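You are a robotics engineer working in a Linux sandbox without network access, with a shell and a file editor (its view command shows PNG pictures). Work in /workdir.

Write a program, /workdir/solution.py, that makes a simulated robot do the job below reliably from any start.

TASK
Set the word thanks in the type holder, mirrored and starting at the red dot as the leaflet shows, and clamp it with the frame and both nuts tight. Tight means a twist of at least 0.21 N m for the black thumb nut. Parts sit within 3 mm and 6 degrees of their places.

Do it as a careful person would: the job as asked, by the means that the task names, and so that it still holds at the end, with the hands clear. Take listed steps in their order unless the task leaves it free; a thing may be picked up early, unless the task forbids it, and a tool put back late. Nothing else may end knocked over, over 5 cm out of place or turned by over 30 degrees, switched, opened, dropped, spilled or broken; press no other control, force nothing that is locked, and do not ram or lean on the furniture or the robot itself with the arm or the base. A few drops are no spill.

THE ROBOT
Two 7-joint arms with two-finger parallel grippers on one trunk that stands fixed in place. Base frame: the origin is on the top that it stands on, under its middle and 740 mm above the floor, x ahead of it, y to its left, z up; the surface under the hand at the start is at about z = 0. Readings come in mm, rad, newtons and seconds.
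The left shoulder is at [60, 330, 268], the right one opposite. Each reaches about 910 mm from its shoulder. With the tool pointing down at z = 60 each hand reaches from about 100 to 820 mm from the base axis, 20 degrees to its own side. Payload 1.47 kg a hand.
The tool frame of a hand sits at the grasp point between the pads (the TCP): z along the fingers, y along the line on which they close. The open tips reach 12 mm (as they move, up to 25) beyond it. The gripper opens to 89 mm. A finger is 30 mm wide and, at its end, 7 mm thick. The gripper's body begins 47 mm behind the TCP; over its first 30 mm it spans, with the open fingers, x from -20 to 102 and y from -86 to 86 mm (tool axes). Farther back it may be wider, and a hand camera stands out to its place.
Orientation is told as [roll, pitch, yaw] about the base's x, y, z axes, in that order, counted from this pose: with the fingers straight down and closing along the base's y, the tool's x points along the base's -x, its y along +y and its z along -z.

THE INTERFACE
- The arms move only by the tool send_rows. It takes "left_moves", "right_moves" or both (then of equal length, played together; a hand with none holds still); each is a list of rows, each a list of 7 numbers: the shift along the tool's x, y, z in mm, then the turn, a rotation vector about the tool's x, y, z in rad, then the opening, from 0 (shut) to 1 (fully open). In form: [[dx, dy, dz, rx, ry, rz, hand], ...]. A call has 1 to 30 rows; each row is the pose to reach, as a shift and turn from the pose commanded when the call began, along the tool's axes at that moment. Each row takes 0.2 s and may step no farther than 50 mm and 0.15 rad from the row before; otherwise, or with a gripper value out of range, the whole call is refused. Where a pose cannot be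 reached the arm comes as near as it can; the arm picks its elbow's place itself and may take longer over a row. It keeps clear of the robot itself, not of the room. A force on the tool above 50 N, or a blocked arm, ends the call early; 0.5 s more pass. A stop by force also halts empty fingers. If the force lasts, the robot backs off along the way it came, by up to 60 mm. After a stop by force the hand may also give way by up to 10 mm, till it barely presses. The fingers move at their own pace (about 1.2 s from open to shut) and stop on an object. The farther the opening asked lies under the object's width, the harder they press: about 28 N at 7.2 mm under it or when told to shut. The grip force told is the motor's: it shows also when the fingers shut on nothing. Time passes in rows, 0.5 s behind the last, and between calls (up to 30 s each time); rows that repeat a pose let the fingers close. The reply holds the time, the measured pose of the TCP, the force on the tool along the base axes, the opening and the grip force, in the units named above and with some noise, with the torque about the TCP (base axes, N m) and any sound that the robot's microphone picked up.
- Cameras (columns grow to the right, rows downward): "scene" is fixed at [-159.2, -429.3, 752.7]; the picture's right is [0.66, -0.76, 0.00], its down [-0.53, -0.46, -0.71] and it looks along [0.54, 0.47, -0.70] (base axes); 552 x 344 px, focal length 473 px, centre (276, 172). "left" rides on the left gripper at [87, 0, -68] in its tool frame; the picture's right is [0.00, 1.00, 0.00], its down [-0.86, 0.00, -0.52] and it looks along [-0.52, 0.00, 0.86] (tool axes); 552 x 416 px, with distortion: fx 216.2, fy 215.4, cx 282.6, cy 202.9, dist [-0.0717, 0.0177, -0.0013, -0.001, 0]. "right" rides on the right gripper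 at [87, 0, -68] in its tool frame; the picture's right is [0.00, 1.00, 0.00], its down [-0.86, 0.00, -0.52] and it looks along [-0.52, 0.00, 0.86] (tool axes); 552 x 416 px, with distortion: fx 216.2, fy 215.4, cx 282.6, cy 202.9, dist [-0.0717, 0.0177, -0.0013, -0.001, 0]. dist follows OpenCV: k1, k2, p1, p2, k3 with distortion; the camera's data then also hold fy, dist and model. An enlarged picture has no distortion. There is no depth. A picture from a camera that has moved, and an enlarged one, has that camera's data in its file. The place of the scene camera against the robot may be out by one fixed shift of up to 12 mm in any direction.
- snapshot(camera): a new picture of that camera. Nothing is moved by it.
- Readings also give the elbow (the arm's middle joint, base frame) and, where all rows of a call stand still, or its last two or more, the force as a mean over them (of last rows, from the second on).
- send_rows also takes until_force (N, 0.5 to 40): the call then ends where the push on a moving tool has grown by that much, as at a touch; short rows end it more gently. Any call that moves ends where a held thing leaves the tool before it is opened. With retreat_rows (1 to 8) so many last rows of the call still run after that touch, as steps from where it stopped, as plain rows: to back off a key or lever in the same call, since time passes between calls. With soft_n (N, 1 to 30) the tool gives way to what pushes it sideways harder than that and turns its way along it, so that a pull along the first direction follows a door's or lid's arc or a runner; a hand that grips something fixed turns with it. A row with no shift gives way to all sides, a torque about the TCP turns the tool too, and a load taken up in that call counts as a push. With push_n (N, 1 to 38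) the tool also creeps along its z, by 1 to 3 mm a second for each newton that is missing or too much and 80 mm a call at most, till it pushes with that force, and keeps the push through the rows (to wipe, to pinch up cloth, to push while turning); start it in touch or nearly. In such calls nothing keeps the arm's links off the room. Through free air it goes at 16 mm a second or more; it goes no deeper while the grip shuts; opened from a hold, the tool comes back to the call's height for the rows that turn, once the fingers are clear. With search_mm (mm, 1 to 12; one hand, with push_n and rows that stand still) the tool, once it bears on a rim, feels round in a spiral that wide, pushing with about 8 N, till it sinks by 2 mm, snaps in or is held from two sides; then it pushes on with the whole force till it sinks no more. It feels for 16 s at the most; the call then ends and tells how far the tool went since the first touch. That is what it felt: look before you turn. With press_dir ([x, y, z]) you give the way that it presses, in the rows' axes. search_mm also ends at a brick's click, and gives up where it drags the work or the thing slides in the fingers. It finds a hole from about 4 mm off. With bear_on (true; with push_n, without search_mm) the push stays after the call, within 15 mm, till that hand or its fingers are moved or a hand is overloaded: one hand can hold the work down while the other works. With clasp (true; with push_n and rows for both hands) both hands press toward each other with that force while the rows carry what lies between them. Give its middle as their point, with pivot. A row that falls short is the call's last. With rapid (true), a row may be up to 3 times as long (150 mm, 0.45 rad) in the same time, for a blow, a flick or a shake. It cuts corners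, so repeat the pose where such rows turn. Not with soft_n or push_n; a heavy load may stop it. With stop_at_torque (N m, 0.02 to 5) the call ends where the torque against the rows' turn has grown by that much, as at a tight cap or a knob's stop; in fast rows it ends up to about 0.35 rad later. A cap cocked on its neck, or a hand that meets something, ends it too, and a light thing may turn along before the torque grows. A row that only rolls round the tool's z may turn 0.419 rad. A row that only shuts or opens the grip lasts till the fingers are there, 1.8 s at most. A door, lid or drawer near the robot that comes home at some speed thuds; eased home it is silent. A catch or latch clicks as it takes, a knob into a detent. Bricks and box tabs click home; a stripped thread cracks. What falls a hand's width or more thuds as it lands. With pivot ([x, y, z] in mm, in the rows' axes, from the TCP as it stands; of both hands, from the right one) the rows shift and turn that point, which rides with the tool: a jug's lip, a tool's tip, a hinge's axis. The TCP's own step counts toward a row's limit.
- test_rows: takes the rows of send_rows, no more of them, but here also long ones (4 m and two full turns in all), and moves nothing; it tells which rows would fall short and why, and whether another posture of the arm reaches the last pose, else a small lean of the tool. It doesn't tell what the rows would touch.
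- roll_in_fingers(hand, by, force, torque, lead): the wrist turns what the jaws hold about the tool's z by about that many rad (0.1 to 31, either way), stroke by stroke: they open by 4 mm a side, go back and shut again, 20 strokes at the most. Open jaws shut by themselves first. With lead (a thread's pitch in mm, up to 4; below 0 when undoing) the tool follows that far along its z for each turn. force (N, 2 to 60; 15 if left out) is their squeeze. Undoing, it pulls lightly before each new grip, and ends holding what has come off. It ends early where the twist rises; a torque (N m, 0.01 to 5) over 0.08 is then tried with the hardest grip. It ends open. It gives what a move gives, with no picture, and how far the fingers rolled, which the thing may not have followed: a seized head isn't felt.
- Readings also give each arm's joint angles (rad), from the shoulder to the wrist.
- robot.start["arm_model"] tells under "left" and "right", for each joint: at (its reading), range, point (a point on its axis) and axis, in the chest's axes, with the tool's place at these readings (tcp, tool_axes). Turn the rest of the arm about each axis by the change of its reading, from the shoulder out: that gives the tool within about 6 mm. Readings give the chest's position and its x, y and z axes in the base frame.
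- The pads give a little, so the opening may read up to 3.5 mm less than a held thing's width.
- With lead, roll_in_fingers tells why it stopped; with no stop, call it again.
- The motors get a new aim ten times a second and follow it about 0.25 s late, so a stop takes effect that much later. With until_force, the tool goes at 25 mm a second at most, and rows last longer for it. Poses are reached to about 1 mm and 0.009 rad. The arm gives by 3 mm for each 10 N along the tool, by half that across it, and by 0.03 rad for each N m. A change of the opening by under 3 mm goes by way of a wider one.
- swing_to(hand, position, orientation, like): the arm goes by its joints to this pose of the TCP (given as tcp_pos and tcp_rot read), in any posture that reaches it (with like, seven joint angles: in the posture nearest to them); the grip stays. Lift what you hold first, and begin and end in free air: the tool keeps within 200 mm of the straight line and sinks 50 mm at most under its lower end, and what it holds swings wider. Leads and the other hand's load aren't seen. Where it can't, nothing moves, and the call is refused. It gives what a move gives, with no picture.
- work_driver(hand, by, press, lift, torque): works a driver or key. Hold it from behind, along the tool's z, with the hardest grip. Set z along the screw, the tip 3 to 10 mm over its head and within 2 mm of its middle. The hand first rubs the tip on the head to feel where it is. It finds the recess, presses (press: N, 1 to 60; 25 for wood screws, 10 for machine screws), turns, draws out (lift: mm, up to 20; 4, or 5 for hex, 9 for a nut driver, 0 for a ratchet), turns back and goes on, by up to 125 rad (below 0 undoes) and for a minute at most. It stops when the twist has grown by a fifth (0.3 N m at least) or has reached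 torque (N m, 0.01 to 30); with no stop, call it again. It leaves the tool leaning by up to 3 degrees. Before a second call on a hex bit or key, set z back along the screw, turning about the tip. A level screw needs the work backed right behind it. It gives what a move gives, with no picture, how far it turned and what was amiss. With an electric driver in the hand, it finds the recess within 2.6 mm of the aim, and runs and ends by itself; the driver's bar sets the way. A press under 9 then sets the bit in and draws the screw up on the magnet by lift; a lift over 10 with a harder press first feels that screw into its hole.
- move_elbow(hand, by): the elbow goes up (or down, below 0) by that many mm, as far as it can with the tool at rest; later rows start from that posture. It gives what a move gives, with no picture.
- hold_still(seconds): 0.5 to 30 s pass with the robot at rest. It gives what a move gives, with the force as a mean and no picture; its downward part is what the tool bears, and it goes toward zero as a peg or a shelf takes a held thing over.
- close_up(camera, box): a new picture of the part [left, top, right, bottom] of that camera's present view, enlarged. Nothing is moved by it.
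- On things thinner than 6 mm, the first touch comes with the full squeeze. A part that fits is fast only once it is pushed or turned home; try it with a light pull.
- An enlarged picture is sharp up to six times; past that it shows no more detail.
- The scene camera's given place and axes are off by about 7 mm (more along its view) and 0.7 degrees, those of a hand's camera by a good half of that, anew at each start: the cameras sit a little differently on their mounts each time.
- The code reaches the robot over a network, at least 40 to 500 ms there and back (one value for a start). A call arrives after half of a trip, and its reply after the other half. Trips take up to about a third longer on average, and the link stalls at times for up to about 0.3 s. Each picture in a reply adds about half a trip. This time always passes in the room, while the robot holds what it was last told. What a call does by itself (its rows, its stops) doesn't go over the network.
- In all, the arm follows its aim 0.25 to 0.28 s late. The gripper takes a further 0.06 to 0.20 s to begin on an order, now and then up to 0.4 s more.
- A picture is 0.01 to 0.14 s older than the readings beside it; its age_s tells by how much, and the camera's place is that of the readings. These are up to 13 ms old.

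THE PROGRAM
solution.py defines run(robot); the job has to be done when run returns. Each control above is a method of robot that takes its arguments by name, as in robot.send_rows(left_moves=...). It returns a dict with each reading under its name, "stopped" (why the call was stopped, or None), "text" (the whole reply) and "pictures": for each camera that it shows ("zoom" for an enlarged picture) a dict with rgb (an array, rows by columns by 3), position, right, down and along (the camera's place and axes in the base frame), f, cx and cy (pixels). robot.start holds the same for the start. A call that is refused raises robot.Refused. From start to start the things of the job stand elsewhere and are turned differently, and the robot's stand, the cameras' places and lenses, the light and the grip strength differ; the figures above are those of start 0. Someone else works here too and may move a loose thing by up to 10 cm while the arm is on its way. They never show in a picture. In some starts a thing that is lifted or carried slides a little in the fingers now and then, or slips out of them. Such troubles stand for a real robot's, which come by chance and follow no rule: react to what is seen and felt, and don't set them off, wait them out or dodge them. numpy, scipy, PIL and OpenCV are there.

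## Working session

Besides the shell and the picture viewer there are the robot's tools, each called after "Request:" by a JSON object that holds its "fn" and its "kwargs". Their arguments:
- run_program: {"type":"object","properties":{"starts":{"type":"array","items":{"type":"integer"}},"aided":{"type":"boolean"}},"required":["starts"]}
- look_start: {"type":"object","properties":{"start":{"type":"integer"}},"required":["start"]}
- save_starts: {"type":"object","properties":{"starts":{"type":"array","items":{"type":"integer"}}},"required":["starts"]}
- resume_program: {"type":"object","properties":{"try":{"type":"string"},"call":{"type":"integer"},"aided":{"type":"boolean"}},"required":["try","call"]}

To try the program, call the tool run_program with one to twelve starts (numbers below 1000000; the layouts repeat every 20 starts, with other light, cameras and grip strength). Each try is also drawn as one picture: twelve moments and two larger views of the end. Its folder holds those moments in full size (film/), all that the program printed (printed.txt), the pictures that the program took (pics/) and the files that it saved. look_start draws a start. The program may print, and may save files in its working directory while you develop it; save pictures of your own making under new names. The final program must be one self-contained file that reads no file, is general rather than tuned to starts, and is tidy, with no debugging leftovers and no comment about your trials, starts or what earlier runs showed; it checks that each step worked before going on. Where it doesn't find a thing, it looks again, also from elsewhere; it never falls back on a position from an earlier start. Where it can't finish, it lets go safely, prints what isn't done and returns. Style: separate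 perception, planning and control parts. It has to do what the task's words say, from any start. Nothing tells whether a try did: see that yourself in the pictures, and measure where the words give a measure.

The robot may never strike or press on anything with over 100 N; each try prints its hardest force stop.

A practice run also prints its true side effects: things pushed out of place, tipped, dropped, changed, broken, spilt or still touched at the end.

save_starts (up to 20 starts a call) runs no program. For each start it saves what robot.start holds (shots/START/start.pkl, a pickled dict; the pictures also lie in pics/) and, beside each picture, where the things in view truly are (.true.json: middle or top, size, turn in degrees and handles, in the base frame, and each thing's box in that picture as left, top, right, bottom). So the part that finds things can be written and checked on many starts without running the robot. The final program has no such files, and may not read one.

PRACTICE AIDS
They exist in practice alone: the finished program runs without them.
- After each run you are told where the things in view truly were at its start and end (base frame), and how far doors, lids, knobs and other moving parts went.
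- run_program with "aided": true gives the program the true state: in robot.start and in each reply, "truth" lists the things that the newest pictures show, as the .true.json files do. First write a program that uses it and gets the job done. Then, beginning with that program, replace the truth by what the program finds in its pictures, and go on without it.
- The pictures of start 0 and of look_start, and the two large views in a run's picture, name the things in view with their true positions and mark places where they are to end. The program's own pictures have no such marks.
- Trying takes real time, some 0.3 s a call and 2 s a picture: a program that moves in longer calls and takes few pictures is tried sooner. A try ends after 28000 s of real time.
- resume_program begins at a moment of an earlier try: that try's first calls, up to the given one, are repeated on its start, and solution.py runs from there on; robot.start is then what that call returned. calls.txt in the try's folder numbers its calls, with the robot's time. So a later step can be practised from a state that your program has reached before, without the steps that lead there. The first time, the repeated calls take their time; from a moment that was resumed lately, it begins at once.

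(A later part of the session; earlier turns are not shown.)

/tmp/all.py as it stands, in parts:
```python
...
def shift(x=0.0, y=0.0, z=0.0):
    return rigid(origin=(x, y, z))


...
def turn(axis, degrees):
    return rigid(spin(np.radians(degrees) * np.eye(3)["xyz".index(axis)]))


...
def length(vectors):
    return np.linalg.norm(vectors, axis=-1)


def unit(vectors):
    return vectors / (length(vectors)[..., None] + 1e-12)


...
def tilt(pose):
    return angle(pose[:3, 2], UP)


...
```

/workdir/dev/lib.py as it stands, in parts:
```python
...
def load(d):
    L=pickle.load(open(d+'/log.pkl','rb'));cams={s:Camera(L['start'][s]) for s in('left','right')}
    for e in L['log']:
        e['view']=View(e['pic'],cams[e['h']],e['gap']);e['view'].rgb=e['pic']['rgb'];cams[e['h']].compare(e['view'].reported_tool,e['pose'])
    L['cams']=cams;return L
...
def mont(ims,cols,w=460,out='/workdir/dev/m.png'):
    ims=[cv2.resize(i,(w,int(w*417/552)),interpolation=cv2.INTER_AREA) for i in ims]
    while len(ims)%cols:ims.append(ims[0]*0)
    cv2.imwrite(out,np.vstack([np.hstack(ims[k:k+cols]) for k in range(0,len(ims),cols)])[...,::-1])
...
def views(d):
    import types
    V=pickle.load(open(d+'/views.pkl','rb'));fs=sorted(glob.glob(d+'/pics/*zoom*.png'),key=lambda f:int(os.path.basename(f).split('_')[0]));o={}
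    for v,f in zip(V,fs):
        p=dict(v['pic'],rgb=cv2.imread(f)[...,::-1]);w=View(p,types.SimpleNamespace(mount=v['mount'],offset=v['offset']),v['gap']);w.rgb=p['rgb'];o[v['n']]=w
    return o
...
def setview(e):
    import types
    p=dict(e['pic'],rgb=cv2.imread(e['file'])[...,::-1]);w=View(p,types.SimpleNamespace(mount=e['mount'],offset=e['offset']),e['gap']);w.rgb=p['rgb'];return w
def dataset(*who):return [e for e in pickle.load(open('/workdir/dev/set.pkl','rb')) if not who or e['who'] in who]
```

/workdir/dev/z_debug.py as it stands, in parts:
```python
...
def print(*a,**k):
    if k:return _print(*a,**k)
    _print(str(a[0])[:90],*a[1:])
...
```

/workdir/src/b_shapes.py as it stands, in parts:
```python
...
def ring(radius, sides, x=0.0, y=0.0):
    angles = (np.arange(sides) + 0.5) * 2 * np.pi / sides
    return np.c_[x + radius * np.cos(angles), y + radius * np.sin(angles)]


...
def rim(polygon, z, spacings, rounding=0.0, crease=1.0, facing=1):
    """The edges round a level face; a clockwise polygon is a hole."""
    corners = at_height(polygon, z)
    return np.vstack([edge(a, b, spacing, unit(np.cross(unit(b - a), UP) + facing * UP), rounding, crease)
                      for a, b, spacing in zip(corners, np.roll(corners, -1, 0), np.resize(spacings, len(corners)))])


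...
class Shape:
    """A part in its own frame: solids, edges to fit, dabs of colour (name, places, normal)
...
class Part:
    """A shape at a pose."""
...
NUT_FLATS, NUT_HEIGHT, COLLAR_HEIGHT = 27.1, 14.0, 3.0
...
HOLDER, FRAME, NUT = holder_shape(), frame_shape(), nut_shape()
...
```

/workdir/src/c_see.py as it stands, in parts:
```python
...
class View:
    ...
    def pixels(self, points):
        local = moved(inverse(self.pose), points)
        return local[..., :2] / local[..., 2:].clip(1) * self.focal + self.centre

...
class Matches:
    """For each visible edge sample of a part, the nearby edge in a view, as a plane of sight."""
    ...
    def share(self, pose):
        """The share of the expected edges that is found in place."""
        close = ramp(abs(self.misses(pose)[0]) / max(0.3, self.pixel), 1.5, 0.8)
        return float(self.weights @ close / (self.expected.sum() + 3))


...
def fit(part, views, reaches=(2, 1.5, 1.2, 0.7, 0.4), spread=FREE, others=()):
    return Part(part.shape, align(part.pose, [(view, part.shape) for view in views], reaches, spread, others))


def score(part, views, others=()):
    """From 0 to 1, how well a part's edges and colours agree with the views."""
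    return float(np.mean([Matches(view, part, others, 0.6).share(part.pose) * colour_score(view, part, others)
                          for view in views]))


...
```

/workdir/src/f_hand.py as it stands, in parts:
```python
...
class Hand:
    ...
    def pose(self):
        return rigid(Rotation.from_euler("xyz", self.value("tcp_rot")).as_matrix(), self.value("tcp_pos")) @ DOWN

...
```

```bash
cd /workdir; cat src/d_arm.py src/f_hand.py; cat dev/z_debug.py dev/z_drop.py dev/lib.py
```

```text
# ======================================================================================
# Planning: the arms
# ======================================================================================

def chain(start, end, radii):
    """Balls (centre and radius) along a line."""
    return np.c_[np.linspace(start, end, len(radii)), radii]


def ball_room(first, second):
    return (length(first[:, None, :3] - second[:, :3]) - first[:, 3:] - second[:, 3]).min()


class Arm:
    """The kinematics of one arm."""

    HAND_BALLS = np.array([(0, 0, -255, 46), (0, 0, -205, 46), (0, 0, -155, 48), (0, 0, -115, 56), (12, 0, -70, 56),
                           (0, -30, -30, 35), (0, 30, -30, 35), (0, -12, 14, 29), (0, 12, 14, 29), (91, 0, -80, 27)])

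    def __init__(self, model, chest):
        self.zero = np.array(model["at"])
        self.points = moved(chest, model["point"])
        self.axes = unit(np.array(model["axis"]) @ chest[:3, :3].T)
        self.tool = chest @ rigid(np.transpose(model["tool_axes"]), model["tcp"])
        self.shoulder = self.points[0]

    def forward(self, joints):
        """The tool's pose, and each joint's place and axis."""
        axes, origin = np.eye(3), np.zeros(3)
        places, directions = np.empty((7, 3)), np.empty((7, 3))
        for i, (point, axis) in enumerate(zip(self.points, self.axes)):
            places[i], directions[i] = axes @ point + origin, axes @ axis
            axes = axes @ spin(axis * (joints[i] - self.zero[i]))
            origin = places[i] - axes @ point
        return rigid(axes, origin) @ self.tool, places, directions

    def first_guess(self, goal):
        reach = moved(goal, (0, 0, -250)) - self.shoulder
        joints = np.array([np.arctan2(reach[1], reach[0]) * self.axes[0, 2], 0, 0, 2, 0, 1.2, 0])
        pose, _, directions = self.forward(joints)
        joints[6] = np.arctan2(np.cross(pose[:3, 0], goal[:3, 0]) @ directions[6],
                               pose[:3, 0] @ goal[:3, 0])
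        return joints

    def solve(self, goal, seed=None):
        """Joint angles that reach a pose, with the elbow up or else from a seed; or None."""
        joints, free = (self.first_guess(goal), [0, 1, 3, 4, 5, 6]) if seed is None else (seed.copy(), [*range(7)])
        for _ in range(40):
            pose, places, directions = self.forward(joints)
            twist = cv2.Rodrigues(goal[:3, :3] @ pose[:3, :3].T)[0].ravel()
            error = np.r_[(goal[:3, 3] - pose[:3, 3]) / 300, twist]
            if length(error) < 0.004:
                if seed is None:
                    joints[[4, 6]] = (joints[[4, 6]] + np.pi) % (2 * np.pi) - np.pi
                return joints
            slopes = np.c_[np.cross(directions, pose[:3, 3] - places) / 300, directions][free]
            step = slopes @ np.linalg.solve(slopes.T @ slopes + 1e-3 * np.eye(6), error)
            joints[free] += step * min(1, 0.35 / abs(step).max())
        return None

    def sway(self, joints):
        """How far the elbow leans out of the upright plane through the shoulder and the wrist."""
        shoulder, _, _, elbow, _, wrist, _ = self.forward(joints)[1]
        return abs((elbow - shoulder) @ unit(np.cross(wrist - shoulder, UP)))

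    def righting(self, tool, joints):
        """Postures, close to each other, that lead from one with a leaning elbow to the upright one."""
        upright = self.solve(tool) if self.sway(joints) > 40 else None
        if upright is None or abs(upright - joints)[3:].max() > 1.5:
            return []
        seeds = np.linspace(joints, upright, int(abs(upright - joints).max() / 0.3) + 2)[1:]
        postures = (self.solve(tool, seed) for seed in seeds)
        return list(itertools.takewhile(lambda posture: posture is not None, postures))

    def balls(self, joints):
        """Balls round the column and shoulder, the upper arm, the forearm and the hand, as wide as
        the room that the robot keeps from itself."""
        tool, (shoulder, _, _, elbow, _, wrist, _), axes = self.forward(joints)
        knuckle = wrist + 1.45 * (moved(tool, (0, 0, -250)) - wrist)
        return (np.r_[chain(shoulder * (1, 1, 0) + (14, 0, 0), shoulder, [60] * 9),
                      chain(shoulder - 71 * axes[1], shoulder + 71 * axes[1], [72] * 5)],
                chain(shoulder, elbow, [70] * 6),
                np.r_[chain(elbow, wrist, (75, 55, 48, 46, 42, 50)),
                      chain(wrist - 35 * axes[5], wrist + 35 * axes[5], (42, 42))],
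                np.r_[np.c_[moved(tool, self.HAND_BALLS[:, :3]), self.HAND_BALLS[:, 3]], [(*knuckle, 43)]])

    def rooms(self, joints, obstacles, other_arm):
        """How far the forearm is from the obstacles, and the arm from its column and the other arm's balls."""
        column, upper, forearm, hand = self.balls(joints)
        return np.array([min((obstacle.distance(forearm[:, :3]) - forearm[:, 3]).min() for obstacle in obstacles),
                         min(ball_room(np.r_[forearm, hand], column),
                             ball_room(np.r_[upper, forearm, hand], np.vstack(other_arm)))])

    @staticmethod
    def strain(joints):
        """0 for an easy posture, rising toward the joints' ends; infinite beyond them."""
        excess = np.array([(joints[3] - 2.7) / 0.4, (0.9 - joints[3]) / 0.4,
                           (abs(joints[4]) - 1.2) / 1.2, (0.45 - joints[5]) / 0.35,
                           (abs(joints[6]) - 2.3) / 0.6]).clip(0)
        return np.inf if excess.max() > 1 else float(excess @ excess)


# ======================================================================================
# Control: one hand
# ======================================================================================

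def paced(poses, stride):
    """The way along poses, without the first, in steps of a stride (mm and degrees) at most."""
    way = []
    for start, end in zip(poses, poses[1:]):
        steps = int(max(np.array(apart(start, end)) / (stride, min(8, stride)))) + 1
        way += [between(start, end, (step + 1) / steps) for step in range(steps)]
    return way


class Hand:
    """Moves one arm by rows, keeps track of its commanded pose and takes its pictures."""

    MOST_ROWS = 30

    def __init__(self, robot, side):
        start = robot.start
        self.robot, self.side, self.reading = robot, side, start
        self.arm = Arm(start["arm_model"][side], rigid(np.transpose(start["chest axes"]), start["chest position"]))
        self.sign = float(np.sign(self.arm.shoulder[1]))
        self.camera = Camera(start["pictures"][side])
        self.aim, self.opening, self.settled = self.pose, self.gap, False
        self.load = None  # the held part, in the tool's frame
        self.source = None  # the pose at which that part was taken

    def value(self, name):
        return self.reading[f"{self.side}_{name}"]

    @property
    def pose(self):
        return rigid(Rotation.from_euler("xyz", self.value("tcp_rot")).as_matrix(), self.value("tcp_pos")) @ DOWN

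    @property
    def gap(self):
        return self.value("finger_gap")

    @property
    def joints(self):
        return np.array(self.value("joint angles"))

    @property
    def touching(self):
        return length(np.array(self.value("force"))) > 7

    @property
    def bodies(self):
        """The hand and its load, in the tool's frame."""
        return [Part(hand_shape(round(self.gap)), np.eye(4))] + [self.load] * bool(self.load)

    @property
    def grip(self):
        return Grip(inverse(self.load.pose), self.gap)

    def note(self, reply, aim):
        """Takes in the reply to a move; tells why the move ended early, or None."""
        self.reading, self.settled = reply, False
        short = "out of reach" in reply["text"] and not near(self.pose, aim, 2, 1)
        reason = reply["stopped"] or ("out of reach" if short else None)
        self.aim = self.pose if reason else aim
        if self.load and (self.gap < max(1, self.opening + 3) or "left the tool" in reply["text"]):
            lost, self.load = self.load, None
            raise Setback(f"the {lost.shape.name} has slipped out of the fingers")
        return reason

    def insist(self, reason):
        if reason:
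            raise Setback(f"the {self.side} hand's move ended early ({reason})")

    def send(self, poses, **options):
        """Plays one row for each pose; tells why that ended early, or None."""
        share = float(np.clip(self.opening / FULL_GAP, 0, 1))
        for first in range(0, len(poses), self.MOST_ROWS):
            batch = poses[first:first + self.MOST_ROWS]
            rows = [[*to_step(inverse(self.aim) @ pose).tolist(), share] for pose in batch]
            reason = self.note(self.robot.send_rows(**{f"{self.side}_moves": rows}, **options), batch[-1])
            if reason:
                return reason
        return None

    def swing(self, goal, joints):
        """Goes by the joints to a pose, in the given posture."""
        orientation = Rotation.from_matrix((goal @ DOWN)[:3, :3]).as_euler("xyz")
        self.insist(self.note(self.robot.swing_to(hand=self.side, position=goal[:3, 3].tolist(),
                                                  orientation=orientation.tolist(), like=joints.tolist()), goal))

    def right_elbow(self):
        """Rows let the elbow wander sideways, where it may meet the room. Short swings bring it back."""
        with suppress(self.robot.Refused):
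            for joints in self.arm.righting(self.aim, self.joints):
                self.swing(self.aim, joints)

    def follow(self, poses, stride):
        """Goes along poses in short legs, and back over a leg on which the arm has come to touch something."""
        way, was_clear = [self.aim, *paced([self.aim, *poses], stride)], False
        for first in range(0, len(way) - 1, 8):
            leg = way[first:first + 9]
            reason = self.send(leg[1:])
            clear = "leant on" not in self.reading["text"]
            if was_clear and not clear:
                self.move(leg[0], stride)
                reason = "the arm touched something"
            self.insist(reason)
            self.right_elbow()
            was_clear = clear

    def move(self, goal, stride=30.0):
        if not near(self.aim, goal, 0.05, 0.05):
            self.insist(self.send(paced([self.aim, goal], stride)))

    def feel(self, goal, force, stride=2.0):
        """Moves gently toward a goal; tells whether a touch ended that early."""
        return self.send(paced([self.aim, goal], stride), until_force=force) is not None

    def press(self, poses, force, normal, **options):
        """Plays rows while pressing on a surface with the given normal."""
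        self.send(poses, push_n=force, press_dir=(-normal @ self.aim[:3, :3]).tolist(), **options)
        self.aim = self.pose

    def screw(self, axis, degrees, torque, stride):
        """Turns the tool down a thread that points along an axis; tells whether the twist has reached the torque."""
        inward = -axis @ self.aim[:3, :3]
        goal = self.aim @ rigid(spin(np.radians(degrees) * inward), THREAD_PITCH * degrees / 360 * inward)
        preload = min(0.0, float(axis @ self.value("wrist_torque")))
        reason = self.send(paced([self.aim, goal], stride), stop_at_torque=torque - preload)
        if reason and "torque" not in reason:
            self.insist(reason)
        return bool(reason)

    def trim(self, goal, tolerance=0.4, lever=30.0):
        """Corrects the command until the measured pose is the goal, or something is in the way."""
        for _ in range(5):
            self.rest()
            error = to_step(inverse(self.pose) @ goal)
            if self.touching or max(length(error[:2]), abs(error[2]) / 2, lever * abs(error[5])) < tolerance:
                break
            self.move(self.aim @ from_step(0.8 * error))

    def set_gap(self, gap):
        if abs(self.opening - gap) > 2.5:
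            self.opening = gap
            self.send([self.aim])

    def rest(self):
        if not self.settled:
            self.note(self.robot.hold_still(seconds=0.5), self.aim)
            self.settled = True

    def view(self, box):
        reply = self.robot.close_up(camera=self.side, box=box)
        view = View(reply["pictures"]["zoom"], self.camera, self.gap)
        self.camera.compare(view.reported_tool, self.pose)
        return view

    def look(self, points, margin):
        """An enlarged picture round the points."""
        self.rest()
        return self.view(self.camera.box(self.pose, points, margin))

    def overview(self):
        self.rest()
        return self.view([0, 0, *map(int, self.camera.size)])


# ---- development instrumentation ----
import pickle as _pk, traceback as _tb, time as _time, sys as _sys
np.set_printoptions(precision=1,suppress=True,linewidth=200)
_T0=_time.time();_LIMIT=3600;_WH={};_F=[None];_N=[0];_J=[None];_K=[0];_TR=[None]
def _log(*a):
    if _F[0] is None:_F[0]=open('log.txt','w')
    print(*a,file=_F[0],flush=True)
def _st(p): return to_step(p)*[1,1,1,57.3,57.3,57.3]
class _R:
    def __init__(s,r): s._r=r
    def __getattr__(s,k):
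        f=getattr(s._r,k)
        if k in('start','Refused'):return f
        def g(**kw):
            if _time.time()-_T0>_LIMIT:raise KeyboardInterrupt('dev time limit')
            try:r=f(**kw)
            except s._r.Refused as e:_log(_N[0],'SETBACK refused',k,kw.get('hand'),np.array(kw.get('position',0)),str(e)[:150]);raise
            _N[0]+=1
            if r.get('truth'):
                _TR[0]=r['truth']
                for t in r['truth']:
                    c=np.array(t['centre']);old=_WH.setdefault(t['name'],[])
                    if 'left_tcp_pos' not in r or min(length(c-r[h+'_tcp_pos']) for h in('left','right') if True)<55 and max(r['left_grip_force'],r['right_grip_force'])>5:continue
                    if not any(length(c-o)<5 for o in old):
                        if old:_log(_N[0],'TRUTH',t['name'],c,'yaw',t['yaw'],'tilt',t.get('tilt'))
                        old.append(c)
            fr=_sys._getframe(1);h=fr.f_locals.get('self');sd=getattr(h,'side',kw.get('hand'));who=[]
            while fr and len(who)<4:
                if fr.f_code.co_name[0] not in '_<' and fr.f_code.co_name not in('send','swing'):who.append(fr.f_code.co_name)
                fr=fr.f_back
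            if k=='test_rows':
                if 'every row' not in r['text']:_log(_N[0],'TEST',r['text'][:300].replace('\n',' '))
            elif k!='close_up' and sd:
                extra=[l for l in r['text'].split('\n') if not l.startswith(('left_','right_','chest','clock','left joints','right joints'))]
                _log(_N[0],'%.0f'%r['clock'],'<'.join(who[:2]),sd[0],np.array(r[sd+'_tcp_pos']),'F',np.array(r[sd+'_force']),'Tz',r[sd+'_wrist_torque'][2],'gap',r[sd+'_finger_gap'],r[sd+'_grip_force'],np.array(r[sd+'_joint angles'])[[2,3,6]] if k=='swing_to' else '',' | '.join(extra).replace('the force on the tool changed by as much as was asked','touch').split('; the commanded')[0][:400])
            return r
        return g
_vi=View.__init__
def _vinit(s,p,c,g):_vi(s,p,c,g);s.rgb=p['rgb'];s.n=_N[0];s.pic={k:v for k,v in p.items() if k!='rgb'};_V.append(dict(n=s.n,pic=s.pic,gap=g,mount=c.mount,offset=c.offset))
_V=[]
View.__init__=_vinit
def _draw(view,p,text):
    im=np.ascontiguousarray(view.rgb).copy();pl,_,w=facing_edges(p,view.eye)
    for (u,v),ww in zip(view.pixels(moved(p.pose,pl)),w):
        if abs(u)+abs(v)<1e4:cv2.circle(im,(int(u*16),int(v*16)),12,(255,0,0) if ww>.45 else (0,255,255),-1,cv2.LINE_AA,4)
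    cv2.putText(im,text,(4,16),0,0.55,(255,0,0),2);return im
_IM=[]
def _wrap(name):
    f=globals()[name]
    def _g(views,*a,**k):
        _K[0]+=1;t0=_time.process_time()
        try:q,p=f(views,*a,**k)
        finally:_K[0]-=1
        if not _K[0]:
            if name=='recognise' and _sys._getframe(1).f_code.co_name=='inspect':_state('see')
            who=_sys._getframe(1).f_code.co_name;v=views if isinstance(views,View) else views[0];H=_J[0].scene.holder;p0=p
            if name=='seen_in_fingers':p=p.carried(v.tool)
            rel=inverse(v.tool)@p.pose@DOWN if who=='measure_load' else inverse(H.pose)@p.pose if H and who not in('inspect','find_small_things') else p.pose
            tr=[t for t in _TR[0] or [] if length(np.array(t['centre'])[:2]-p.middle[:2])<12 and p.shape.name.lower() in t['name']]
            _log(_N[0],'  SEE',who,p.shape.name,'%.2f'%q,_st(rel),'tilt %.1f'%tilt(rel),'cpu %.1f'%(_time.process_time()-t0),*[('err',p.middle-t['centre']) for t in tr])
            _IM.append(dict(n=v.n,who=who,name=p.shape.name,q=q,pose=p.pose,jpg=cv2.imencode('.jpg',_draw(v,p,'%d %s %s %.2f'%(v.n,who,p.shape.name,q))[...,::-1],[1,80])[1],pic=v.pic,gap=v.gap,mount=v.camera.mount,offset=v.camera.offset));p=p0
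        return q,p
    globals()[name]=_g
for _n in('best_match','recognise','settle_holder','seen_in_fingers'):_wrap(_n)
_si=Setback.__init__
_ST=[]
def _state(tag,**k):
    j=_J[0];sc=j.scene;P=lambda p:p and (p.shape.name,p.pose)
    _ST.append(dict(n=_N[0],tag=tag,board=P(sc.board),holder=P(sc.holder),seated=[(SEATS.index(s),P(p)) for s,p in sc.seated.items()],loose=[P(p) for p in sc.loose],
        hands=[dict(aim=h.aim,load=P(h.load),opening=h.opening,reading={k:v for k,v in h.reading.items() if k.startswith(h.side)}) for h in j.hands],truth=_TR[0],**k))
def _sinit(s,*a):_si(s,*a);_log(_N[0],'SETBACK',*a);_state(a[0],goal=_sys._getframe(1).f_locals.get('goal'))
Setback.__init__=_sinit
_sc=score
def score(p,v,o=()):
    q=_sc(p,v,o);who=_sys._getframe(1).f_code.co_name
    if who=='sees':
        _log(_N[0],'  SEE',who,p.shape.name,'%.2f'%q,'moved',p.middle-_sys._getframe(1).f_locals['part'].middle);_IM.append(dict(n=v[0].n,who=who,name=p.shape.name,q=q,pose=p.pose,jpg=cv2.imencode('.jpg',_draw(v[0],p,'%d %s %s %.2f'%(v[0].n,who,p.shape.name,q))[...,::-1],[1,80])[1]))
    return q
_nm=Planner.next_move
def _next(s,part,seat):
    _state('plan',part=(part.shape.name,part.pose),seat=SEATS.index(seat));t0=_time.process_time();m=_nm(s,part,seat);_log(_N[0],'PLAN',part.shape.name,part.middle,m.hand.side,'cost %.2f'%m.cost,'w',m.grip.width,'weak %.2f'%m.grip.weakness,'tooltilt %.0f'%tilt(part.pose@m.grip.tool@DOWN),None if m.goal is None else (m.goal[:3,3],round(tilt(m.goal))),'cpu %.1f'%(_time.process_time()-t0));return m
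Planner.next_move=_next
_ji=Job.__init__
def _jinit(s,r):_J[0]=s;_ji(s,r)
Job.__init__=_jinit
_run=run
MOST_SETBACKS=4
_print=print
def print(*a,**k):
    if k:return _print(*a,**k)
    _print(str(a[0])[:90],*a[1:])
def run(robot):
    try:_run(_R(robot))
    except BaseException as e:_log(_tb.format_exc());print('CRASH',repr(e)[:200])
    finally:
        _log('END cpu',_time.process_time());_pk.dump(_IM,open('seen.pkl','wb'));_pk.dump(_V,open('views.pkl','wb'));_pk.dump(dict(states=_ST,start=robot.start),open('states.pkl','wb'))


# ---- injected drops (development) ----
_CALM=[(209,-113),(239,105),(220,-23)];_send=Hand.send;_DR=dict(done=set(),rng=None)
def _dsend(h,poses,**o):
    j=_J[0];rng=_DR['rng']=_DR['rng'] or np.random.default_rng(int(abs(j.robot.start['left_tcp_pos'][0]*1000+j.robot.start['right_force'][0]*77)))
    key=len(j.scene.seated);who=[f.name for f in _tb.extract_stack()]
    if h.load and not o and key>=_FIRST and key not in _DR['done'] and 'hover' in who and min(length(j.scene.holder.middle[:2]-c) for c in _CALM)>9:
        H=j.scene.holder;lim=_DR.setdefault(key,rng.choice([-1,25,45,70,110],p=[0,.3,.3,.25,.15]))
        seat=SEATS[key].carried(H.pose).middle
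        for k,p in enumerate(poses):
            if length((h.load.carried(p).middle-seat)[:2])<lim:
                _DR['done'].add(key);_send(h,poses[:k+1]);_log(_N[0],'SETBACK inject',h.load.shape.name,moved(inverse(H.pose),h.load.carried(p).middle))
                keep,load=h.opening,h.load;h.load=None;h.opening=h.gap+3.5;_send(h,[h.aim]);h.opening=keep;_send(h,[h.aim]);h.load=load
                return _send(h,[h.aim])
    return _send(h,poses,**o)
Hand.send=_dsend;_FIRST=6;MOST_SETBACKS=6;_LIMIT=4500
import glob,pickle,sys,os
for f in sorted(glob.glob('/workdir/src/*.py')): exec(compile(open(f).read(),f,'exec'))
np.set_printoptions(precision=2,suppress=True,linewidth=170)
def load(d):
    L=pickle.load(open(d+'/log.pkl','rb'));cams={s:Camera(L['start'][s]) for s in('left','right')}
    for e in L['log']:
        e['view']=View(e['pic'],cams[e['h']],e['gap']);e['view'].rgb=e['pic']['rgb'];cams[e['h']].compare(e['view'].reported_tool,e['pose'])
    L['cams']=cams;return L
def draw(view,parts=(),text='',hand=False,sc=1):
    im=np.ascontiguousarray(view.rgb if hasattr(view,'rgb') else view.colours.astype(np.uint8)).copy()
    if sc!=1:im=cv2.resize(im,None,fx=sc,fy=sc,interpolation=cv2.INTER_CUBIC)
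    for k,p in enumerate(parts):
        pl,_,w=facing_edges(p,view.eye)
        for (u,v),ww in zip((view.pixels(moved(p.pose,pl))+.5)*sc-.5,w):
            if abs(u)+abs(v)<1e4:cv2.circle(im,(int(u*16),int(v*16)),14,[(255,0,0),(0,255,0),(0,0,255),(255,0,255)][k%4] if ww>.45 else (0,255,255),-1,cv2.LINE_AA,4)
    if hand:
        for s in hand_shape(round(view.gap)).solids:
            c=moved(view.tool,s.corners)
            if (moved(inverse(view.pose),c)[:,2]>10).all():cv2.polylines(im,[cv2.convexHull(np.int32(view.pixels(c)*sc))],True,(0,255,0))
    cv2.putText(im,text,(4,16),0,0.55,(255,0,0),2);return im
def mont(ims,cols,w=460,out='/workdir/dev/m.png'):
    ims=[cv2.resize(i,(w,int(w*417/552)),interpolation=cv2.INTER_AREA) for i in ims]
    while len(ims)%cols:ims.append(ims[0]*0)
    cv2.imwrite(out,np.vstack([np.hstack(ims[k:k+cols]) for k in range(0,len(ims),cols)])[...,::-1])
DATA=sorted(glob.glob('/workdir/runs/00[89]_*'),key=lambda d:int(d.split('start')[1]))
def loadcal(d):
    L=load(d);f=d+'/mounts.pkl'
    if not os.path.exists(f):
        for s in('left','right'):calibrate([e['view'] for e in L['log'] if e['tag']=='fingers' and e['h']==s])
        pickle.dump({s:c.mount for s,c in L['cams'].items()},open(f,'wb'))
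    for s,m in pickle.load(open(f,'rb')).items():L['cams'][s].mount=m
    return L
def smalls(L):
    for e in L['log']:
        if 'letter' in e['tag'] or 'nut' in e['tag']:
            v=e['view'];t=min([t for t in L['truth'] if t['name']==e['tag']],key=lambda t:length(v.pixels(np.array(t['centre']))-v.size/2))
            if length(v.eye-t['centre'])<330:yield v,t,(NUT if 'nut' in t['name'] else TYPES[t['name'].split()[1].upper()])
def views(d):
    import types
    V=pickle.load(open(d+'/views.pkl','rb'));fs=sorted(glob.glob(d+'/pics/*zoom*.png'),key=lambda f:int(os.path.basename(f).split('_')[0]));o={}
    for v,f in zip(V,fs):
        p=dict(v['pic'],rgb=cv2.imread(f)[...,::-1]);w=View(p,types.SimpleNamespace(mount=v['mount'],offset=v['offset']),v['gap']);w.rgb=p['rgb'];o[v['n']]=w
    return o
def offline(start,board):
    "Job with fake robot, scene from truth-ish board (x,y)"
    import types
    r=types.SimpleNamespace(Refused=KeyError,start=pickle.load(open('/workdir/shots/%d/start.pkl'%start,'rb')));j=Job(r);j.scene.board=Part(BOARD,shift(*board));return j
def put(hand,pose):
    hand.reading=dict(hand.reading);s=hand.side;hand.aim=pose
    hand.reading[s+'_tcp_pos']=pose[:3,3];hand.reading[s+'_tcp_rot']=Rotation.from_matrix((pose@DOWN)[:3,:3]).as_euler('xyz');hand.reading[s+'_joint angles']=hand.arm.solve(pose)
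def restore(run,n,tag=None):
    "Job at a dumped state"
    import types
    D=pickle.load(open('/workdir/runs/'+run+'/states.pkl','rb'));S=[s for s in D['states'] if s['n']==n and (tag is None or tag in s['tag'])][-1]
    SH={s.name:s for s in[*TYPES.values(),NUT,FRAME,HOLDER,BOARD]};P=lambda p:p and Part(SH[p[0]],p[1])
    j=Job(types.SimpleNamespace(start=D['start'],Refused=KeyError));sc=j.scene;sc.board=P(S['board']);sc.holder=P(S['holder']);sc.loose=[P(p) for p in S['loose']]
    for k,p in S['seated']:sc.fill(SEATS[k],P(p).carried(sc.holder.pose))
    for h,d in zip(j.hands,S['hands']):h.aim,h.load,h.opening,h.reading=d['aim'],P(d['load']),d['opening'],d['reading']
    if 'part' in S:S['part']=min(sc.loose,key=lambda p:apart(p.pose,S['part'][1])[0])
    return j,S
SHAPES={s.name:s for s in[*TYPES.values(),NUT,FRAME,HOLDER,BOARD]}
def setview(e):
    import types
    p=dict(e['pic'],rgb=cv2.imread(e['file'])[...,::-1]);w=View(p,types.SimpleNamespace(mount=e['mount'],offset=e['offset']),e['gap']);w.rgb=p['rgb'];return w
def dataset(*who):return [e for e in pickle.load(open('/workdir/dev/set.pkl','rb')) if not who or e['who'] in who]
```

```bash
cd /workdir; ls runs | tail -30; cat dev/mkset.py; cat dev/t_reg.py; grep -n "nut" runs/036_start88/log.txt | grep -E "SEE|PLAN|SETB|TRUTH" | cut -c1-220 | head -50
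```

```text
032_start61
032_start62
032_start63
032_start64
032_start66
032_start68
032_start69
032_start71
032_start72
032_start77
033_start82
033_start85
034_start87
034_start99
035_start60
035_start61
035_start62
035_start63
035_start68
035_start69
035_start71
035_start77
036_start62
036_start80
036_start81
036_start84
036_start88
036_start89
036_start90
036_start96
"collects saved views with their results and true centres into set.pkl (no pixels)"
from lib import *
import re
out=[]
for d in sorted(glob.glob('/workdir/runs/02[2-5]_*')+glob.glob('/workdir/runs/03[1-9]_*')+glob.glob('/workdir/runs/0[4-9]*')):
    if not os.path.exists(d+'/views.pkl'):continue
    V=pickle.load(open(d+'/views.pkl','rb'));fs=sorted(glob.glob(d+'/pics/*zoom*.png'),key=lambda f:int(os.path.basename(f).split('_')[0]))
    F={v['n']:(f,v) for v,f in zip(V,fs)};S=pickle.load(open(d+'/seen.pkl','rb'));L=[l for l in open(d+'/log.txt') if '  SEE ' in l]
    if len(S)!=len(L):print('skip',d);continue
    for e,l in zip(S,L):
        if e['n'] not in F:continue
        m=re.search(r"'err', array\(\[(.*?)\]",l);err=np.array([float(x) for x in m.group(1).split(',')]) if m else None
        out.append(dict(run=d.split('/')[-1],n=e['n'],who=e['who'],name=e['name'],q=e['q'],pose=e['pose'],err=err,file=F[e['n']][0],**{k:F[e['n']][1][k] for k in('pic','gap')},mount=e.get('mount',F[e['n']][1]['mount']),offset=e.get('offset',F[e['n']][1]['offset'])))
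pickle.dump(out,open('set.pkl','wb'));print(Counter((e['who'],e['name'][:3]) for e in out))
"scores of true fits, of wrong letters and of false spots"
from lib import *
R={}
D=[e for e in dataset('measure_load','inspect','find_small_things') if e['name']!='frame']
for e in D[::2]:
    v=setview(e);p=Part(SHAPES[e['name']],e['pose'])
    if e['err'] is None:
        if e['q']<.5:R.setdefault(('false',e['name'][:3]),[]).append((score(fit(p,[v]),[v]),0,0,0,e))
    elif length(e['err'])<(2 if e['who']=='measure_load' else 5) and e['q']>.55:
        f=fit(p,[v]);q=score(f,[v]);true=p.middle-e['err'];wrong=0
        if p.shape is not NUT and tilt(p.pose)<30 and e['who']!='measure_load':
            wrong=max(score(fit(Part(s,p.pose@y),[v]),[v]) for s in TYPES.values() for y in yaws(180,360/s.symmetry) if s is not p.shape or y[0,0]<0)
        R.setdefault((e['who'][:7],e['name'][:3]),[]).append((q,q-wrong,length(f.middle-true),apart(f.pose,p.pose)[1],e))
for k,x in sorted(R.items()):
    w=min(x,key=lambda r:r[0]*(-1 if k[0]=='false' else 1))[-1]
    x=np.array([r[:-1] for r in x]);print(k,len(x),'q',np.percentile(x[:,0],[0,2,10,50,90,98,100]),'margin',np.percentile(x[:,1],[0,2,50]),'err',np.percentile(x[:,2],[50,90,100]),'ang',np.percentile(x[:,3],[50,90,100]),w['run'],w['n'])
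1:1 TRUTH black thumb nut [ 337. -266.    7.] yaw -118.0 tilt 0
29:34   SEE find_small_things nut 0.87 [ 333.3 -266.6   -0.    -0.     0.    17.2] tilt 0.0 cpu 0.1 ('err', array([-3.7, -0.6, -0. ]))
30:35   SEE find_small_things nut 0.85 [ 401.3 -116.1    7.7    0.    -0.    24.6] tilt 0.0 cpu 0.1 ('err', array([-3.7, -0.1, -0.3]))
294:283   SEE find_small_things nut 0.87 [ 338.  -271.7   -0.    -0.    -0.    17.5] tilt 0.0 cpu 0.1 ('err', array([ 1. , -5.7, -0. ]))
295:284   SEE find_small_things nut 0.86 [ 405.7 -119.9    7.8   -0.    -0.    24.6] tilt 0.0 cpu 0.1 ('err', array([ 0.7, -3.9, -0.2]))
358:342 PLAN nut [ 338.  -271.7    7. ] right cost 1.75 w 27.1 weak 0.00 tooltilt 0 None cpu 6.6
364:348   SEE inspect nut 0.89 [ 338.  -267.5   -0.1   -0.    -0.    17.1] tilt 0.0 cpu 0.2 ('err', array([ 1. , -1.5, -0.1]))
367:351   SEE sees nut 0.87 moved [ 0.1 -0.2 -1.2]
378:361 SETBACK inject nut [88.7 18.7 71.6]
379:362 TRUTH black thumb nut [231. 198.  44.] yaw -139.0 tilt 0
383:364 SETBACK the nut has slipped out of the fingers
393:376   SEE look_in_seat nut 0.10 [102.5   3.1  29.   -0.    0.    0.6] tilt 0.0 cpu 0.1
394:376   SEE look_in_seat nut 0.13 [102.1  -4.6  32.   -0.   -0.   -0.3] tilt 0.0 cpu 0.1
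395:376   SEE look_in_seat nut 0.15 [101.7  -3.9  35.    0.   -0.   -1.1] tilt 0.0 cpu 0.1
396:377   SEE look_in_seat nut 0.09 [96.9 -0.9 29.   0.  -0.  -1.8] tilt 0.0 cpu 0.1
397:377   SEE look_in_seat nut 0.06 [102.1  -0.8  32.    0.   -0.  -21.8] tilt 0.0 cpu 0.1
398:377   SEE look_in_seat nut 0.05 [100.3   1.4  35.   -0.    0.    9.4] tilt 0.0 cpu 0.1
399:378   SEE find_small_things nut 0.84 [ 410.7 -116.     7.9   -0.    -0.    -5. ] tilt 0.0 cpu 0.1 ('err', array([ 5.7, -0. , -0.1]))
400:379   SEE find_small_things nut 0.78 [ 232.7  199.5   36.9    0.     0.  -123.2] tilt 0.0 cpu 1.2 ('err', array([ 1.7,  1.5, -0.1]))
401:379 PLAN nut [232.7 199.5  43.9] right cost 1.57 w 27.1 weak 0.12 tooltilt 0 (array([ 338.3, -155.3,    8. ]), 0) cpu 10.8
406:384   SEE inspect nut 0.89 [ 232.9  199.4   36.9    0.    -0.  -123.7] tilt 0.0 cpu 0.1 ('err', array([ 1.9,  1.4, -0.1]))
409:387   SEE sees nut 0.89 moved [-0.7 -0.2  0.1]
420:398   SEE measure_load nut 0.86 [ -2.9   0.1  28.    0.2   0.1 150. ] tilt 0.2 cpu 0.4 ('err', array([ 1.3, -0.2, -0.5]))
424:402 TRUTH black thumb nut [ 338. -155.   15.] yaw 135.0 tilt 0
428:405   SEE inspect nut 0.89 [ 339.  -155.9    7.9   -0.     0.   150.3] tilt 0.0 cpu 0.1 ('err', array([ 1. , -0.9, -0.1]))
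429:405 PLAN nut [ 410.7 -116.    14.9] right cost 1.02 w 27.1 weak 0.00 tooltilt 0 None cpu 2.9
434:410   SEE inspect nut 0.89 [ 406.1 -116.8    7.9   -0.    -0.    -5.1] tilt 0.0 cpu 0.1 ('err', array([ 1.1, -0.8, -0.1]))
435:411 TRUTH black thumb nut [442. -70.  15.] yaw 49.0 tilt 0
438:413   SEE sees nut 0.00 moved [0. 0. 0.]
439:413 SETBACK the nut is no longer where it was
449:425   SEE look_in_seat nut 0.11 [104.6   1.4  29.    0.    0.   -5.9] tilt 0.0 cpu 0.0
450:425   SEE look_in_seat nut 0.16 [104.3   3.2  32.   -0.   -0.   -0. ] tilt 0.0 cpu 0.0
451:425   SEE look_in_seat nut 0.20 [104.7   2.8  35.    0.   -0.  -20.2] tilt 0.0 cpu 0.0
452:426   SEE look_in_seat nut 0.12 [97.9  3.5 29.   0.   0.  14.1] tilt 0.0 cpu 0.1
453:426   SEE look_in_seat nut 0.13 [99.8 -3.6 32.   0.  -0.  -2.3] tilt 0.0 cpu 0.0
454:426   SEE look_in_seat nut 0.07 [103.2  -3.   35.   -0.    0.   14.8] tilt 0.0 cpu 0.0
455:427   SEE find_small_things nut 0.87 [441.  -66.    8.   -0.   -0.   32.3] tilt 0.0 cpu 0.1 ('err', array([-1.,  4., -0.]))
456:428   SEE find_small_things nut 0.81 [ 336.7 -151.     7.9    0.    -0.    29.8] tilt 0.0 cpu 0.1 ('err', array([-1.3,  4. , -0.1]))
457:428 PLAN nut [441. -66.  15.] right cost 1.09 w 27.1 weak 0.00 tooltilt 0 None cpu 3.6
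463:434   SEE inspect nut 0.88 [441.8 -68.5   7.9  -0.    0.   33.6] tilt 0.0 cpu 0.2 ('err', array([-0.2,  1.5, -0.1]))
466:437   SEE sees nut 0.89 moved [ 0.3 -0.7  0.7]
477:448   SEE measure_load nut 0.88 [ 0.6  0.  29.5 -0.3 -0.4 60. ] tilt 0.5 cpu 0.4 ('err', array([-1.2,  0.9, -0. ]))
483:454 TRUTH black thumb nut [243. 216.  50.] yaw 103.0 tilt 0
487:457   SEE look_in_seat nut 0.73 [102.6   1.9  29.    0.   -0.    0.1] tilt 0.0 cpu 0.0 ('err', array([-3.9,  2.3, -6.3]))
488:457   SEE look_in_seat nut 0.77 [101.3   1.5  32.    0.   -0.    0.5] tilt 0.0 cpu 0.0 ('err', array([-2.9,  1.4, -3.3]))
489:457   SEE look_in_seat nut 0.88 [100.2   0.7  35.    0.   -0.    0.6] tilt 0.0 cpu 0.0 ('err', array([-1.7,  0.7, -0.3]))
539:507 TRUTH black thumb nut [243. 215.  45.] yaw -108.0 tilt 0
564:531   SEE look_in_seat nut 0.88 [100.2  -0.1  29.    0.    0.   10.6] tilt 0.0 cpu 0.1 ('err', array([-1.4, -1.8, -0.4]))
565:531 PLAN nut [ 336.7 -151.    14.9] right cost 0.79 w 27.1 weak 0.00 tooltilt 0 None cpu 4.8
569:535   SEE inspect nut 0.88 [ 336.6 -155.5    7.9   -0.     0.    30.4] tilt 0.0 cpu 0.2 ('err', array([-1.4, -0.5, -0.1]))
```

```bash
cd /workdir; grep -n "nut" runs/036_start88/log.txt | grep -E "SEE|PLAN|SETB|TRUTH" | cut -c1-220 | sed -n 51,90p; cd dev; python3 mkset.py; cat > t_flip.py <<'E'
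from lib import *
V=views('../runs/036_start88');S=pickle.load(open('../runs/036_start88/seen.pkl','rb'))
ims=[]
for n in (535,560,566,569,577,587):
    e=[s for s in S if s['n']==n][0];v=V[n];p=Part(NUT,e['pose'])
    c=v.pixels(p.middle);r=int(22*v.focal/length(v.eye-p.middle))
    im=cv2.getRectSubPix(np.ascontiguousarray(v.rgb),(int(2*r*552/417),2*r),tuple(c))
    ims.append(np.uint8(255*(im/255.)**.6))
mont(ims,3)
E
python3 t_flip.py
```

```text
572:538   SEE sees nut 0.88 moved [0.7 0.5 0.4]
579:544 SETBACK inject nut [-157.6   15.9   50.1]
580:545 TRUTH black thumb nut [359. -53.  15.] yaw -110.0 tilt 180
584:547 SETBACK the nut has slipped out of the fingers
593:558   SEE look_in_seat nut 0.16 [-100.9    2.8   29.    -0.     0.     0.1] tilt 0.0 cpu 0.1
594:558   SEE look_in_seat nut 0.15 [-100.3    3.3   32.    -0.    -0.   -10.1] tilt 0.0 cpu 0.1
595:558   SEE look_in_seat nut 0.13 [-98.9   3.7  35.    0.    0.  -27.1] tilt 0.0 cpu 0.1
596:559   SEE look_in_seat nut 0.09 [-102.    -5.2   29.    -0.    -0.     3.2] tilt 0.0 cpu 0.1
597:559   SEE look_in_seat nut 0.10 [-94.9   1.2  32.   -0.   -0.    6.3] tilt 0.0 cpu 0.1
598:559   SEE look_in_seat nut 0.11 [-97.1  -4.   35.    0.    0.    5.5] tilt 0.0 cpu 0.0
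599:560   SEE find_small_things nut 0.88 [354.8 -54.4   7.6   0.    0.   -4.9] tilt 0.0 cpu 0.1 ('err', array([-4.2, -1.4, -0.4]))
600:560 PLAN nut [354.8 -54.4  14.6] right cost 0.85 w 27.1 weak 0.00 tooltilt 0 None cpu 4.3
606:566   SEE inspect nut 0.88 [359.1 -53.    7.9   0.   -0.   -5.3] tilt 0.0 cpu 0.2 ('err', array([ 0.1,  0. , -0.1]))
609:569   SEE sees nut 0.90 moved [-1.6  1.3 -4. ]
617:577   SEE measure_load nut 0.77 [ -1.7   0.   32.9  -1.9  -0.5 150. ] tilt 1.5 cpu 0.4 ('err', array([-1.8,  1.1, -4.5]))
624:584 TRUTH black thumb nut [334.  37.  44.] yaw -107.0 tilt 180
628:587   SEE look_in_seat nut 0.65 [-102.    -0.7   29.    -0.     0.   -21.5] tilt 0.0 cpu 0.1 ('err', array([-0.3, -0.3, -0.1]))
629:587   SEE look_in_seat nut 0.55 [-103.6   -1.4   32.    -0.     0.   -22.1] tilt 0.0 cpu 0.1 ('err', array([ 1.1, -1.4,  2.9]))
630:587   SEE look_in_seat nut 0.44 [-104.3   -1.5   35.     0.     0.   -10.8] tilt 0.0 cpu 0.1 ('err', array([ 1.5, -2. ,  5.9]))
1506:1462 SETBACK the nut has not come down tight
2388:2345 SETBACK the nut has not come down tight
Counter({('find_small_things', 'let'): 1006, ('find_small_things', 'nut'): 866, ('inspect', 'let'): 771, ('inspect', 'fra'): 729, ('sees_seated', 'let'): 594, ('measure', 'hol'): 552, ('sees', 'let'): 540, ('measure_holder', 'hol'): 437, ('measure_load', 'let'): 425, ('look_in_seat', 'let'): 279, ('inspect', 'nut'): 229, ('sees_seated', 'nut'): 225, ('look_in_seat', 'nut'): 205, ('look_in_seat', 'fra'): 185, ('sees', 'nut'): 151, ('measure_load', 'nut'): 131, ('<genexpr>', 'hol'): 98, ('sees_seated', 'fra'): 90, ('sees', 'fra'): 56, ('measure_load', 'fra'): 50})
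```

View /workdir/dev/m.png

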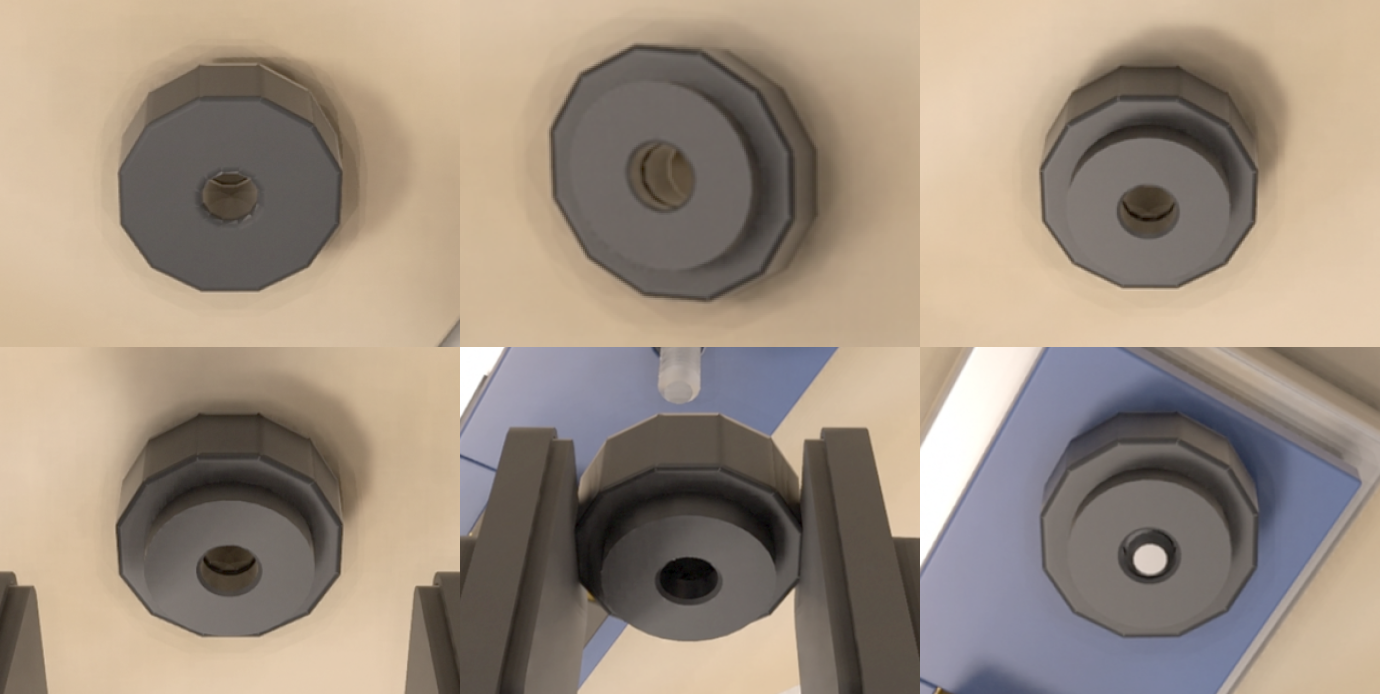

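```bash
cd /workdir/dev; cat > t_flip.py <<'E'
from lib import *
COLLAR=Shape("collar",[],[rim(ring(10,24),0,1.5,facing=-1)])
FL=shift(z=NUT_HEIGHT+COLLAR_HEIGHT)@turn('x',180)
D=[e for e in dataset('inspect','find_small_things') if e['name']=='nut' and e['q']>.5]
R=[]
for e in D:
    v=setview(e);p=Part(NUT,e['pose']);c=unit(v.eye-p.middle)@p.pose[:3,2]
    t=Part(NUT,p.pose@FL) if c>0 else p
    t=fit(t,[v]);u=fit(Part(NUT,t.pose@FL),[v])
    s=Matches(v,Part(COLLAR,t.pose),(),0.6).share(t.pose)
    R.append((s,c,score(t,[v]),score(u,[v]),e))
R.sort(key=lambda r:-r[0])
for r in R[:45]:print('%.2f c %.2f collar %.2f top %.2f'%r[:4],r[4]['run'],r[4]['n'],r[4]['who'],'tilt %.0f'%tilt(r[4]['pose']),r[4]['err'])
print(len(R),np.percentile([r[0] for r in R if r[1]>0],[50,90,95,99]))
print('facing collar',[(round(r[0],2),round(r[1],2),r[4]['run'],r[4]['n']) for r in R if r[1]<0])
ims=[]
for r in R[:30]:
    e=r[4];v=setview(e);p=Part(NUT,e['pose']);c=v.pixels(p.middle);k=int(20*v.focal/length(v.eye-p.middle))
    im=cv2.getRectSubPix(np.ascontiguousarray(v.rgb),(int(2*k*552/417),2*k),tuple(c));im=cv2.resize(np.uint8(255*(im/255.)**.6),(276,208));cv2.putText(im,'%.2f %.2f'%r[:2],(4,16),0,0.55,(255,0,0),2);ims.append(im)
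mont(ims,6,240)
E
time python3 t_flip.py
```

```text
0.94 c 1.00 collar 0.87 top 0.85 032_start64 918 find_small_things tilt 0 [-2.2 -0.6 -0.3]
0.86 c 0.98 collar 0.81 top 0.88 032_start66 858 find_small_things tilt 0 [ 0.1  1.4 -0.1]
0.85 c 0.95 collar 0.86 top 0.87 036_start88 560 find_small_things tilt 0 [-4.2 -1.4 -0.4]
0.80 c 0.87 collar 0.86 top 0.88 032_start66 985 inspect tilt 0 [ 1.6  1.3 -0.1]
0.69 c 0.88 collar 0.82 top 0.88 036_start88 566 inspect tilt 0 [ 0.1  0.  -0.1]
0.53 c 0.88 collar 0.75 top 0.86 032_start64 924 inspect tilt 0 [ 0.1 -0.9 -0. ]
0.51 c 0.49 collar 0.67 top 0.83 036_start62 464 inspect tilt 27 [-0.6 -0.8 -0.4]
0.49 c 0.45 collar 0.65 top 0.80 032_start62 222 find_small_things tilt 28 [-0.   1.7  1.5]
0.48 c 0.45 collar 0.66 top 0.81 035_start62 66 find_small_things tilt 28 [ 0.6 -1.3 -0.5]
0.46 c 0.44 collar 0.65 top 0.80 033_start82 72 find_small_things tilt 28 [ 1.7 -0.  -0.4]
0.34 c 0.49 collar 0.56 top 0.73 035_start62 400 find_small_things tilt 25 [ 0.6 -1.2 -0.5]
0.32 c 0.49 collar 0.56 top 0.70 035_start62 648 find_small_things tilt 25 [ 0.8 -1.5 -0.7]
0.30 c 0.47 collar 0.65 top 0.80 036_start96 503 find_small_things tilt 28 [ 0.4 -1.  -0.5]
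0.30 c 0.46 collar 0.62 top 0.81 025_start56 42 find_small_things tilt 28 [-1.2  1.9  1.7]
0.30 c 0.45 collar 0.63 top 0.81 032_start62 80 find_small_things tilt 28 [-0.1  2.   1.6]
0.28 c 0.98 collar 0.48 top 0.53 036_start90 310 find_small_things tilt 0 [ 0.6 -4.2 -0.2]
0.28 c 0.46 collar 0.56 top 0.83 036_start62 484 inspect tilt 0 [ 0.7 -1.7 -0. ]
0.28 c 0.55 collar 0.62 top 0.76 036_start62 358 find_small_things tilt 28 [ 0.5 -0.7 -0.2]
0.27 c 0.55 collar 0.66 top 0.78 035_start62 108 find_small_things tilt 28 [ 1.7 -0.6 -0.2]
0.26 c -0.68 collar 0.70 top 0.80 036_start84 717 find_small_things tilt 90 None
0.26 c 0.66 collar 0.74 top 0.83 032_start62 201 find_small_things tilt 27 [1.  0.4 1.4]
0.26 c 0.67 collar 0.60 top 0.73 035_start63 113 find_small_things tilt 90 [ 0.8 11.2 20.4]
0.25 c 0.66 collar 0.75 top 0.83 035_start62 634 find_small_things tilt 27 [-0.3 -0.3 -0.3]
0.25 c 0.66 collar 0.74 top 0.82 032_start62 36 find_small_things tilt 27 [0.7 0.4 1.5]
0.25 c 0.67 collar 0.63 top 0.69 035_start63 544 find_small_things tilt 90 [ 0.7 11.2 20.2]
0.25 c 0.66 collar 0.77 top 0.85 033_start82 370 find_small_things tilt 27 [ 1.1 -1.5 -0.5]
0.25 c 0.48 collar 0.60 top 0.82 025_start55 500 inspect tilt 28 [-0.3  0.9  1.6]
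0.25 c 0.66 collar 0.73 top 0.83 035_start62 327 find_small_things tilt 27 [-0.2  0.1 -0.3]
0.25 c 0.67 collar 0.76 top 0.84 035_start62 732 find_small_things tilt 27 [-0.2 -0.6 -0.3]
0.25 c -0.66 collar 0.62 top 0.69 032_start63 114 find_small_things tilt 90 None
0.25 c 0.66 collar 0.76 top 0.84 033_start82 36 find_small_things tilt 27 [ 0.9 -1.1 -0.3]
0.25 c 0.66 collar 0.75 top 0.83 035_start62 36 find_small_things tilt 27 [-0.   0.3 -0.4]
0.25 c 0.66 collar 0.75 top 0.82 036_start62 36 find_small_things tilt 28 [ 0.3  0.4 -0.3]
0.24 c 0.54 collar 0.74 top 0.81 025_start55 153 find_small_things tilt 28 [-1.7  1.   1.7]
0.24 c 0.50 collar 0.48 top 0.72 036_start96 45 find_small_things tilt 26 [-0.1 -0.8 -0.7]
0.23 c 0.46 collar 0.56 top 0.81 033_start82 673 inspect tilt 27 [ 0.2 -1.1 -0.3]
0.23 c 0.55 collar 0.62 top 0.78 032_start62 240 find_small_things tilt 29 [-0.9  1.1  1.8]
0.23 c 0.55 collar 0.62 top 0.77 035_start62 677 find_small_things tilt 28 [ 1.7 -0.6 -0.3]
0.21 c 0.44 collar 0.55 top 0.81 033_start82 479 find_small_things tilt 28 [ 1.8 -0.6 -0.5]
0.21 c 0.55 collar 0.61 top 0.77 032_start62 144 find_small_things tilt 29 [-1.3  1.2  1.8]
0.20 c 0.64 collar 0.76 top 0.89 032_start45 308 inspect tilt 0 [ 0.1  1.1 -0. ]
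0.20 c 0.45 collar 0.55 top 0.81 036_start62 281 find_small_things tilt 28 [-0.1 -0.3 -0.5]
0.20 c 0.26 collar 0.56 top 0.63 036_start62 517 find_small_things tilt 45 [ 1.1 -0.3  0.4]
0.20 c 0.77 collar 0.74 top 0.83 025_start45 368 find_small_things tilt 0 [ 4.1 -0.9 -0. ]
0.20 c 0.80 collar 0.72 top 0.84 032_start69 543 find_small_things tilt 0 [ 1.6 -1.5  0.2]
968 [0.   0.11 0.19 0.39]
facing collar [(0.26, np.float64(-0.68), '036_start84', 717), (0.25, np.float64(-0.66), '032_start63', 114), (0.0, np.float64(-0.99), '032_start62', 202)]
real	0m38.496s
user	0m36.354s
sys	0m1.470s
```

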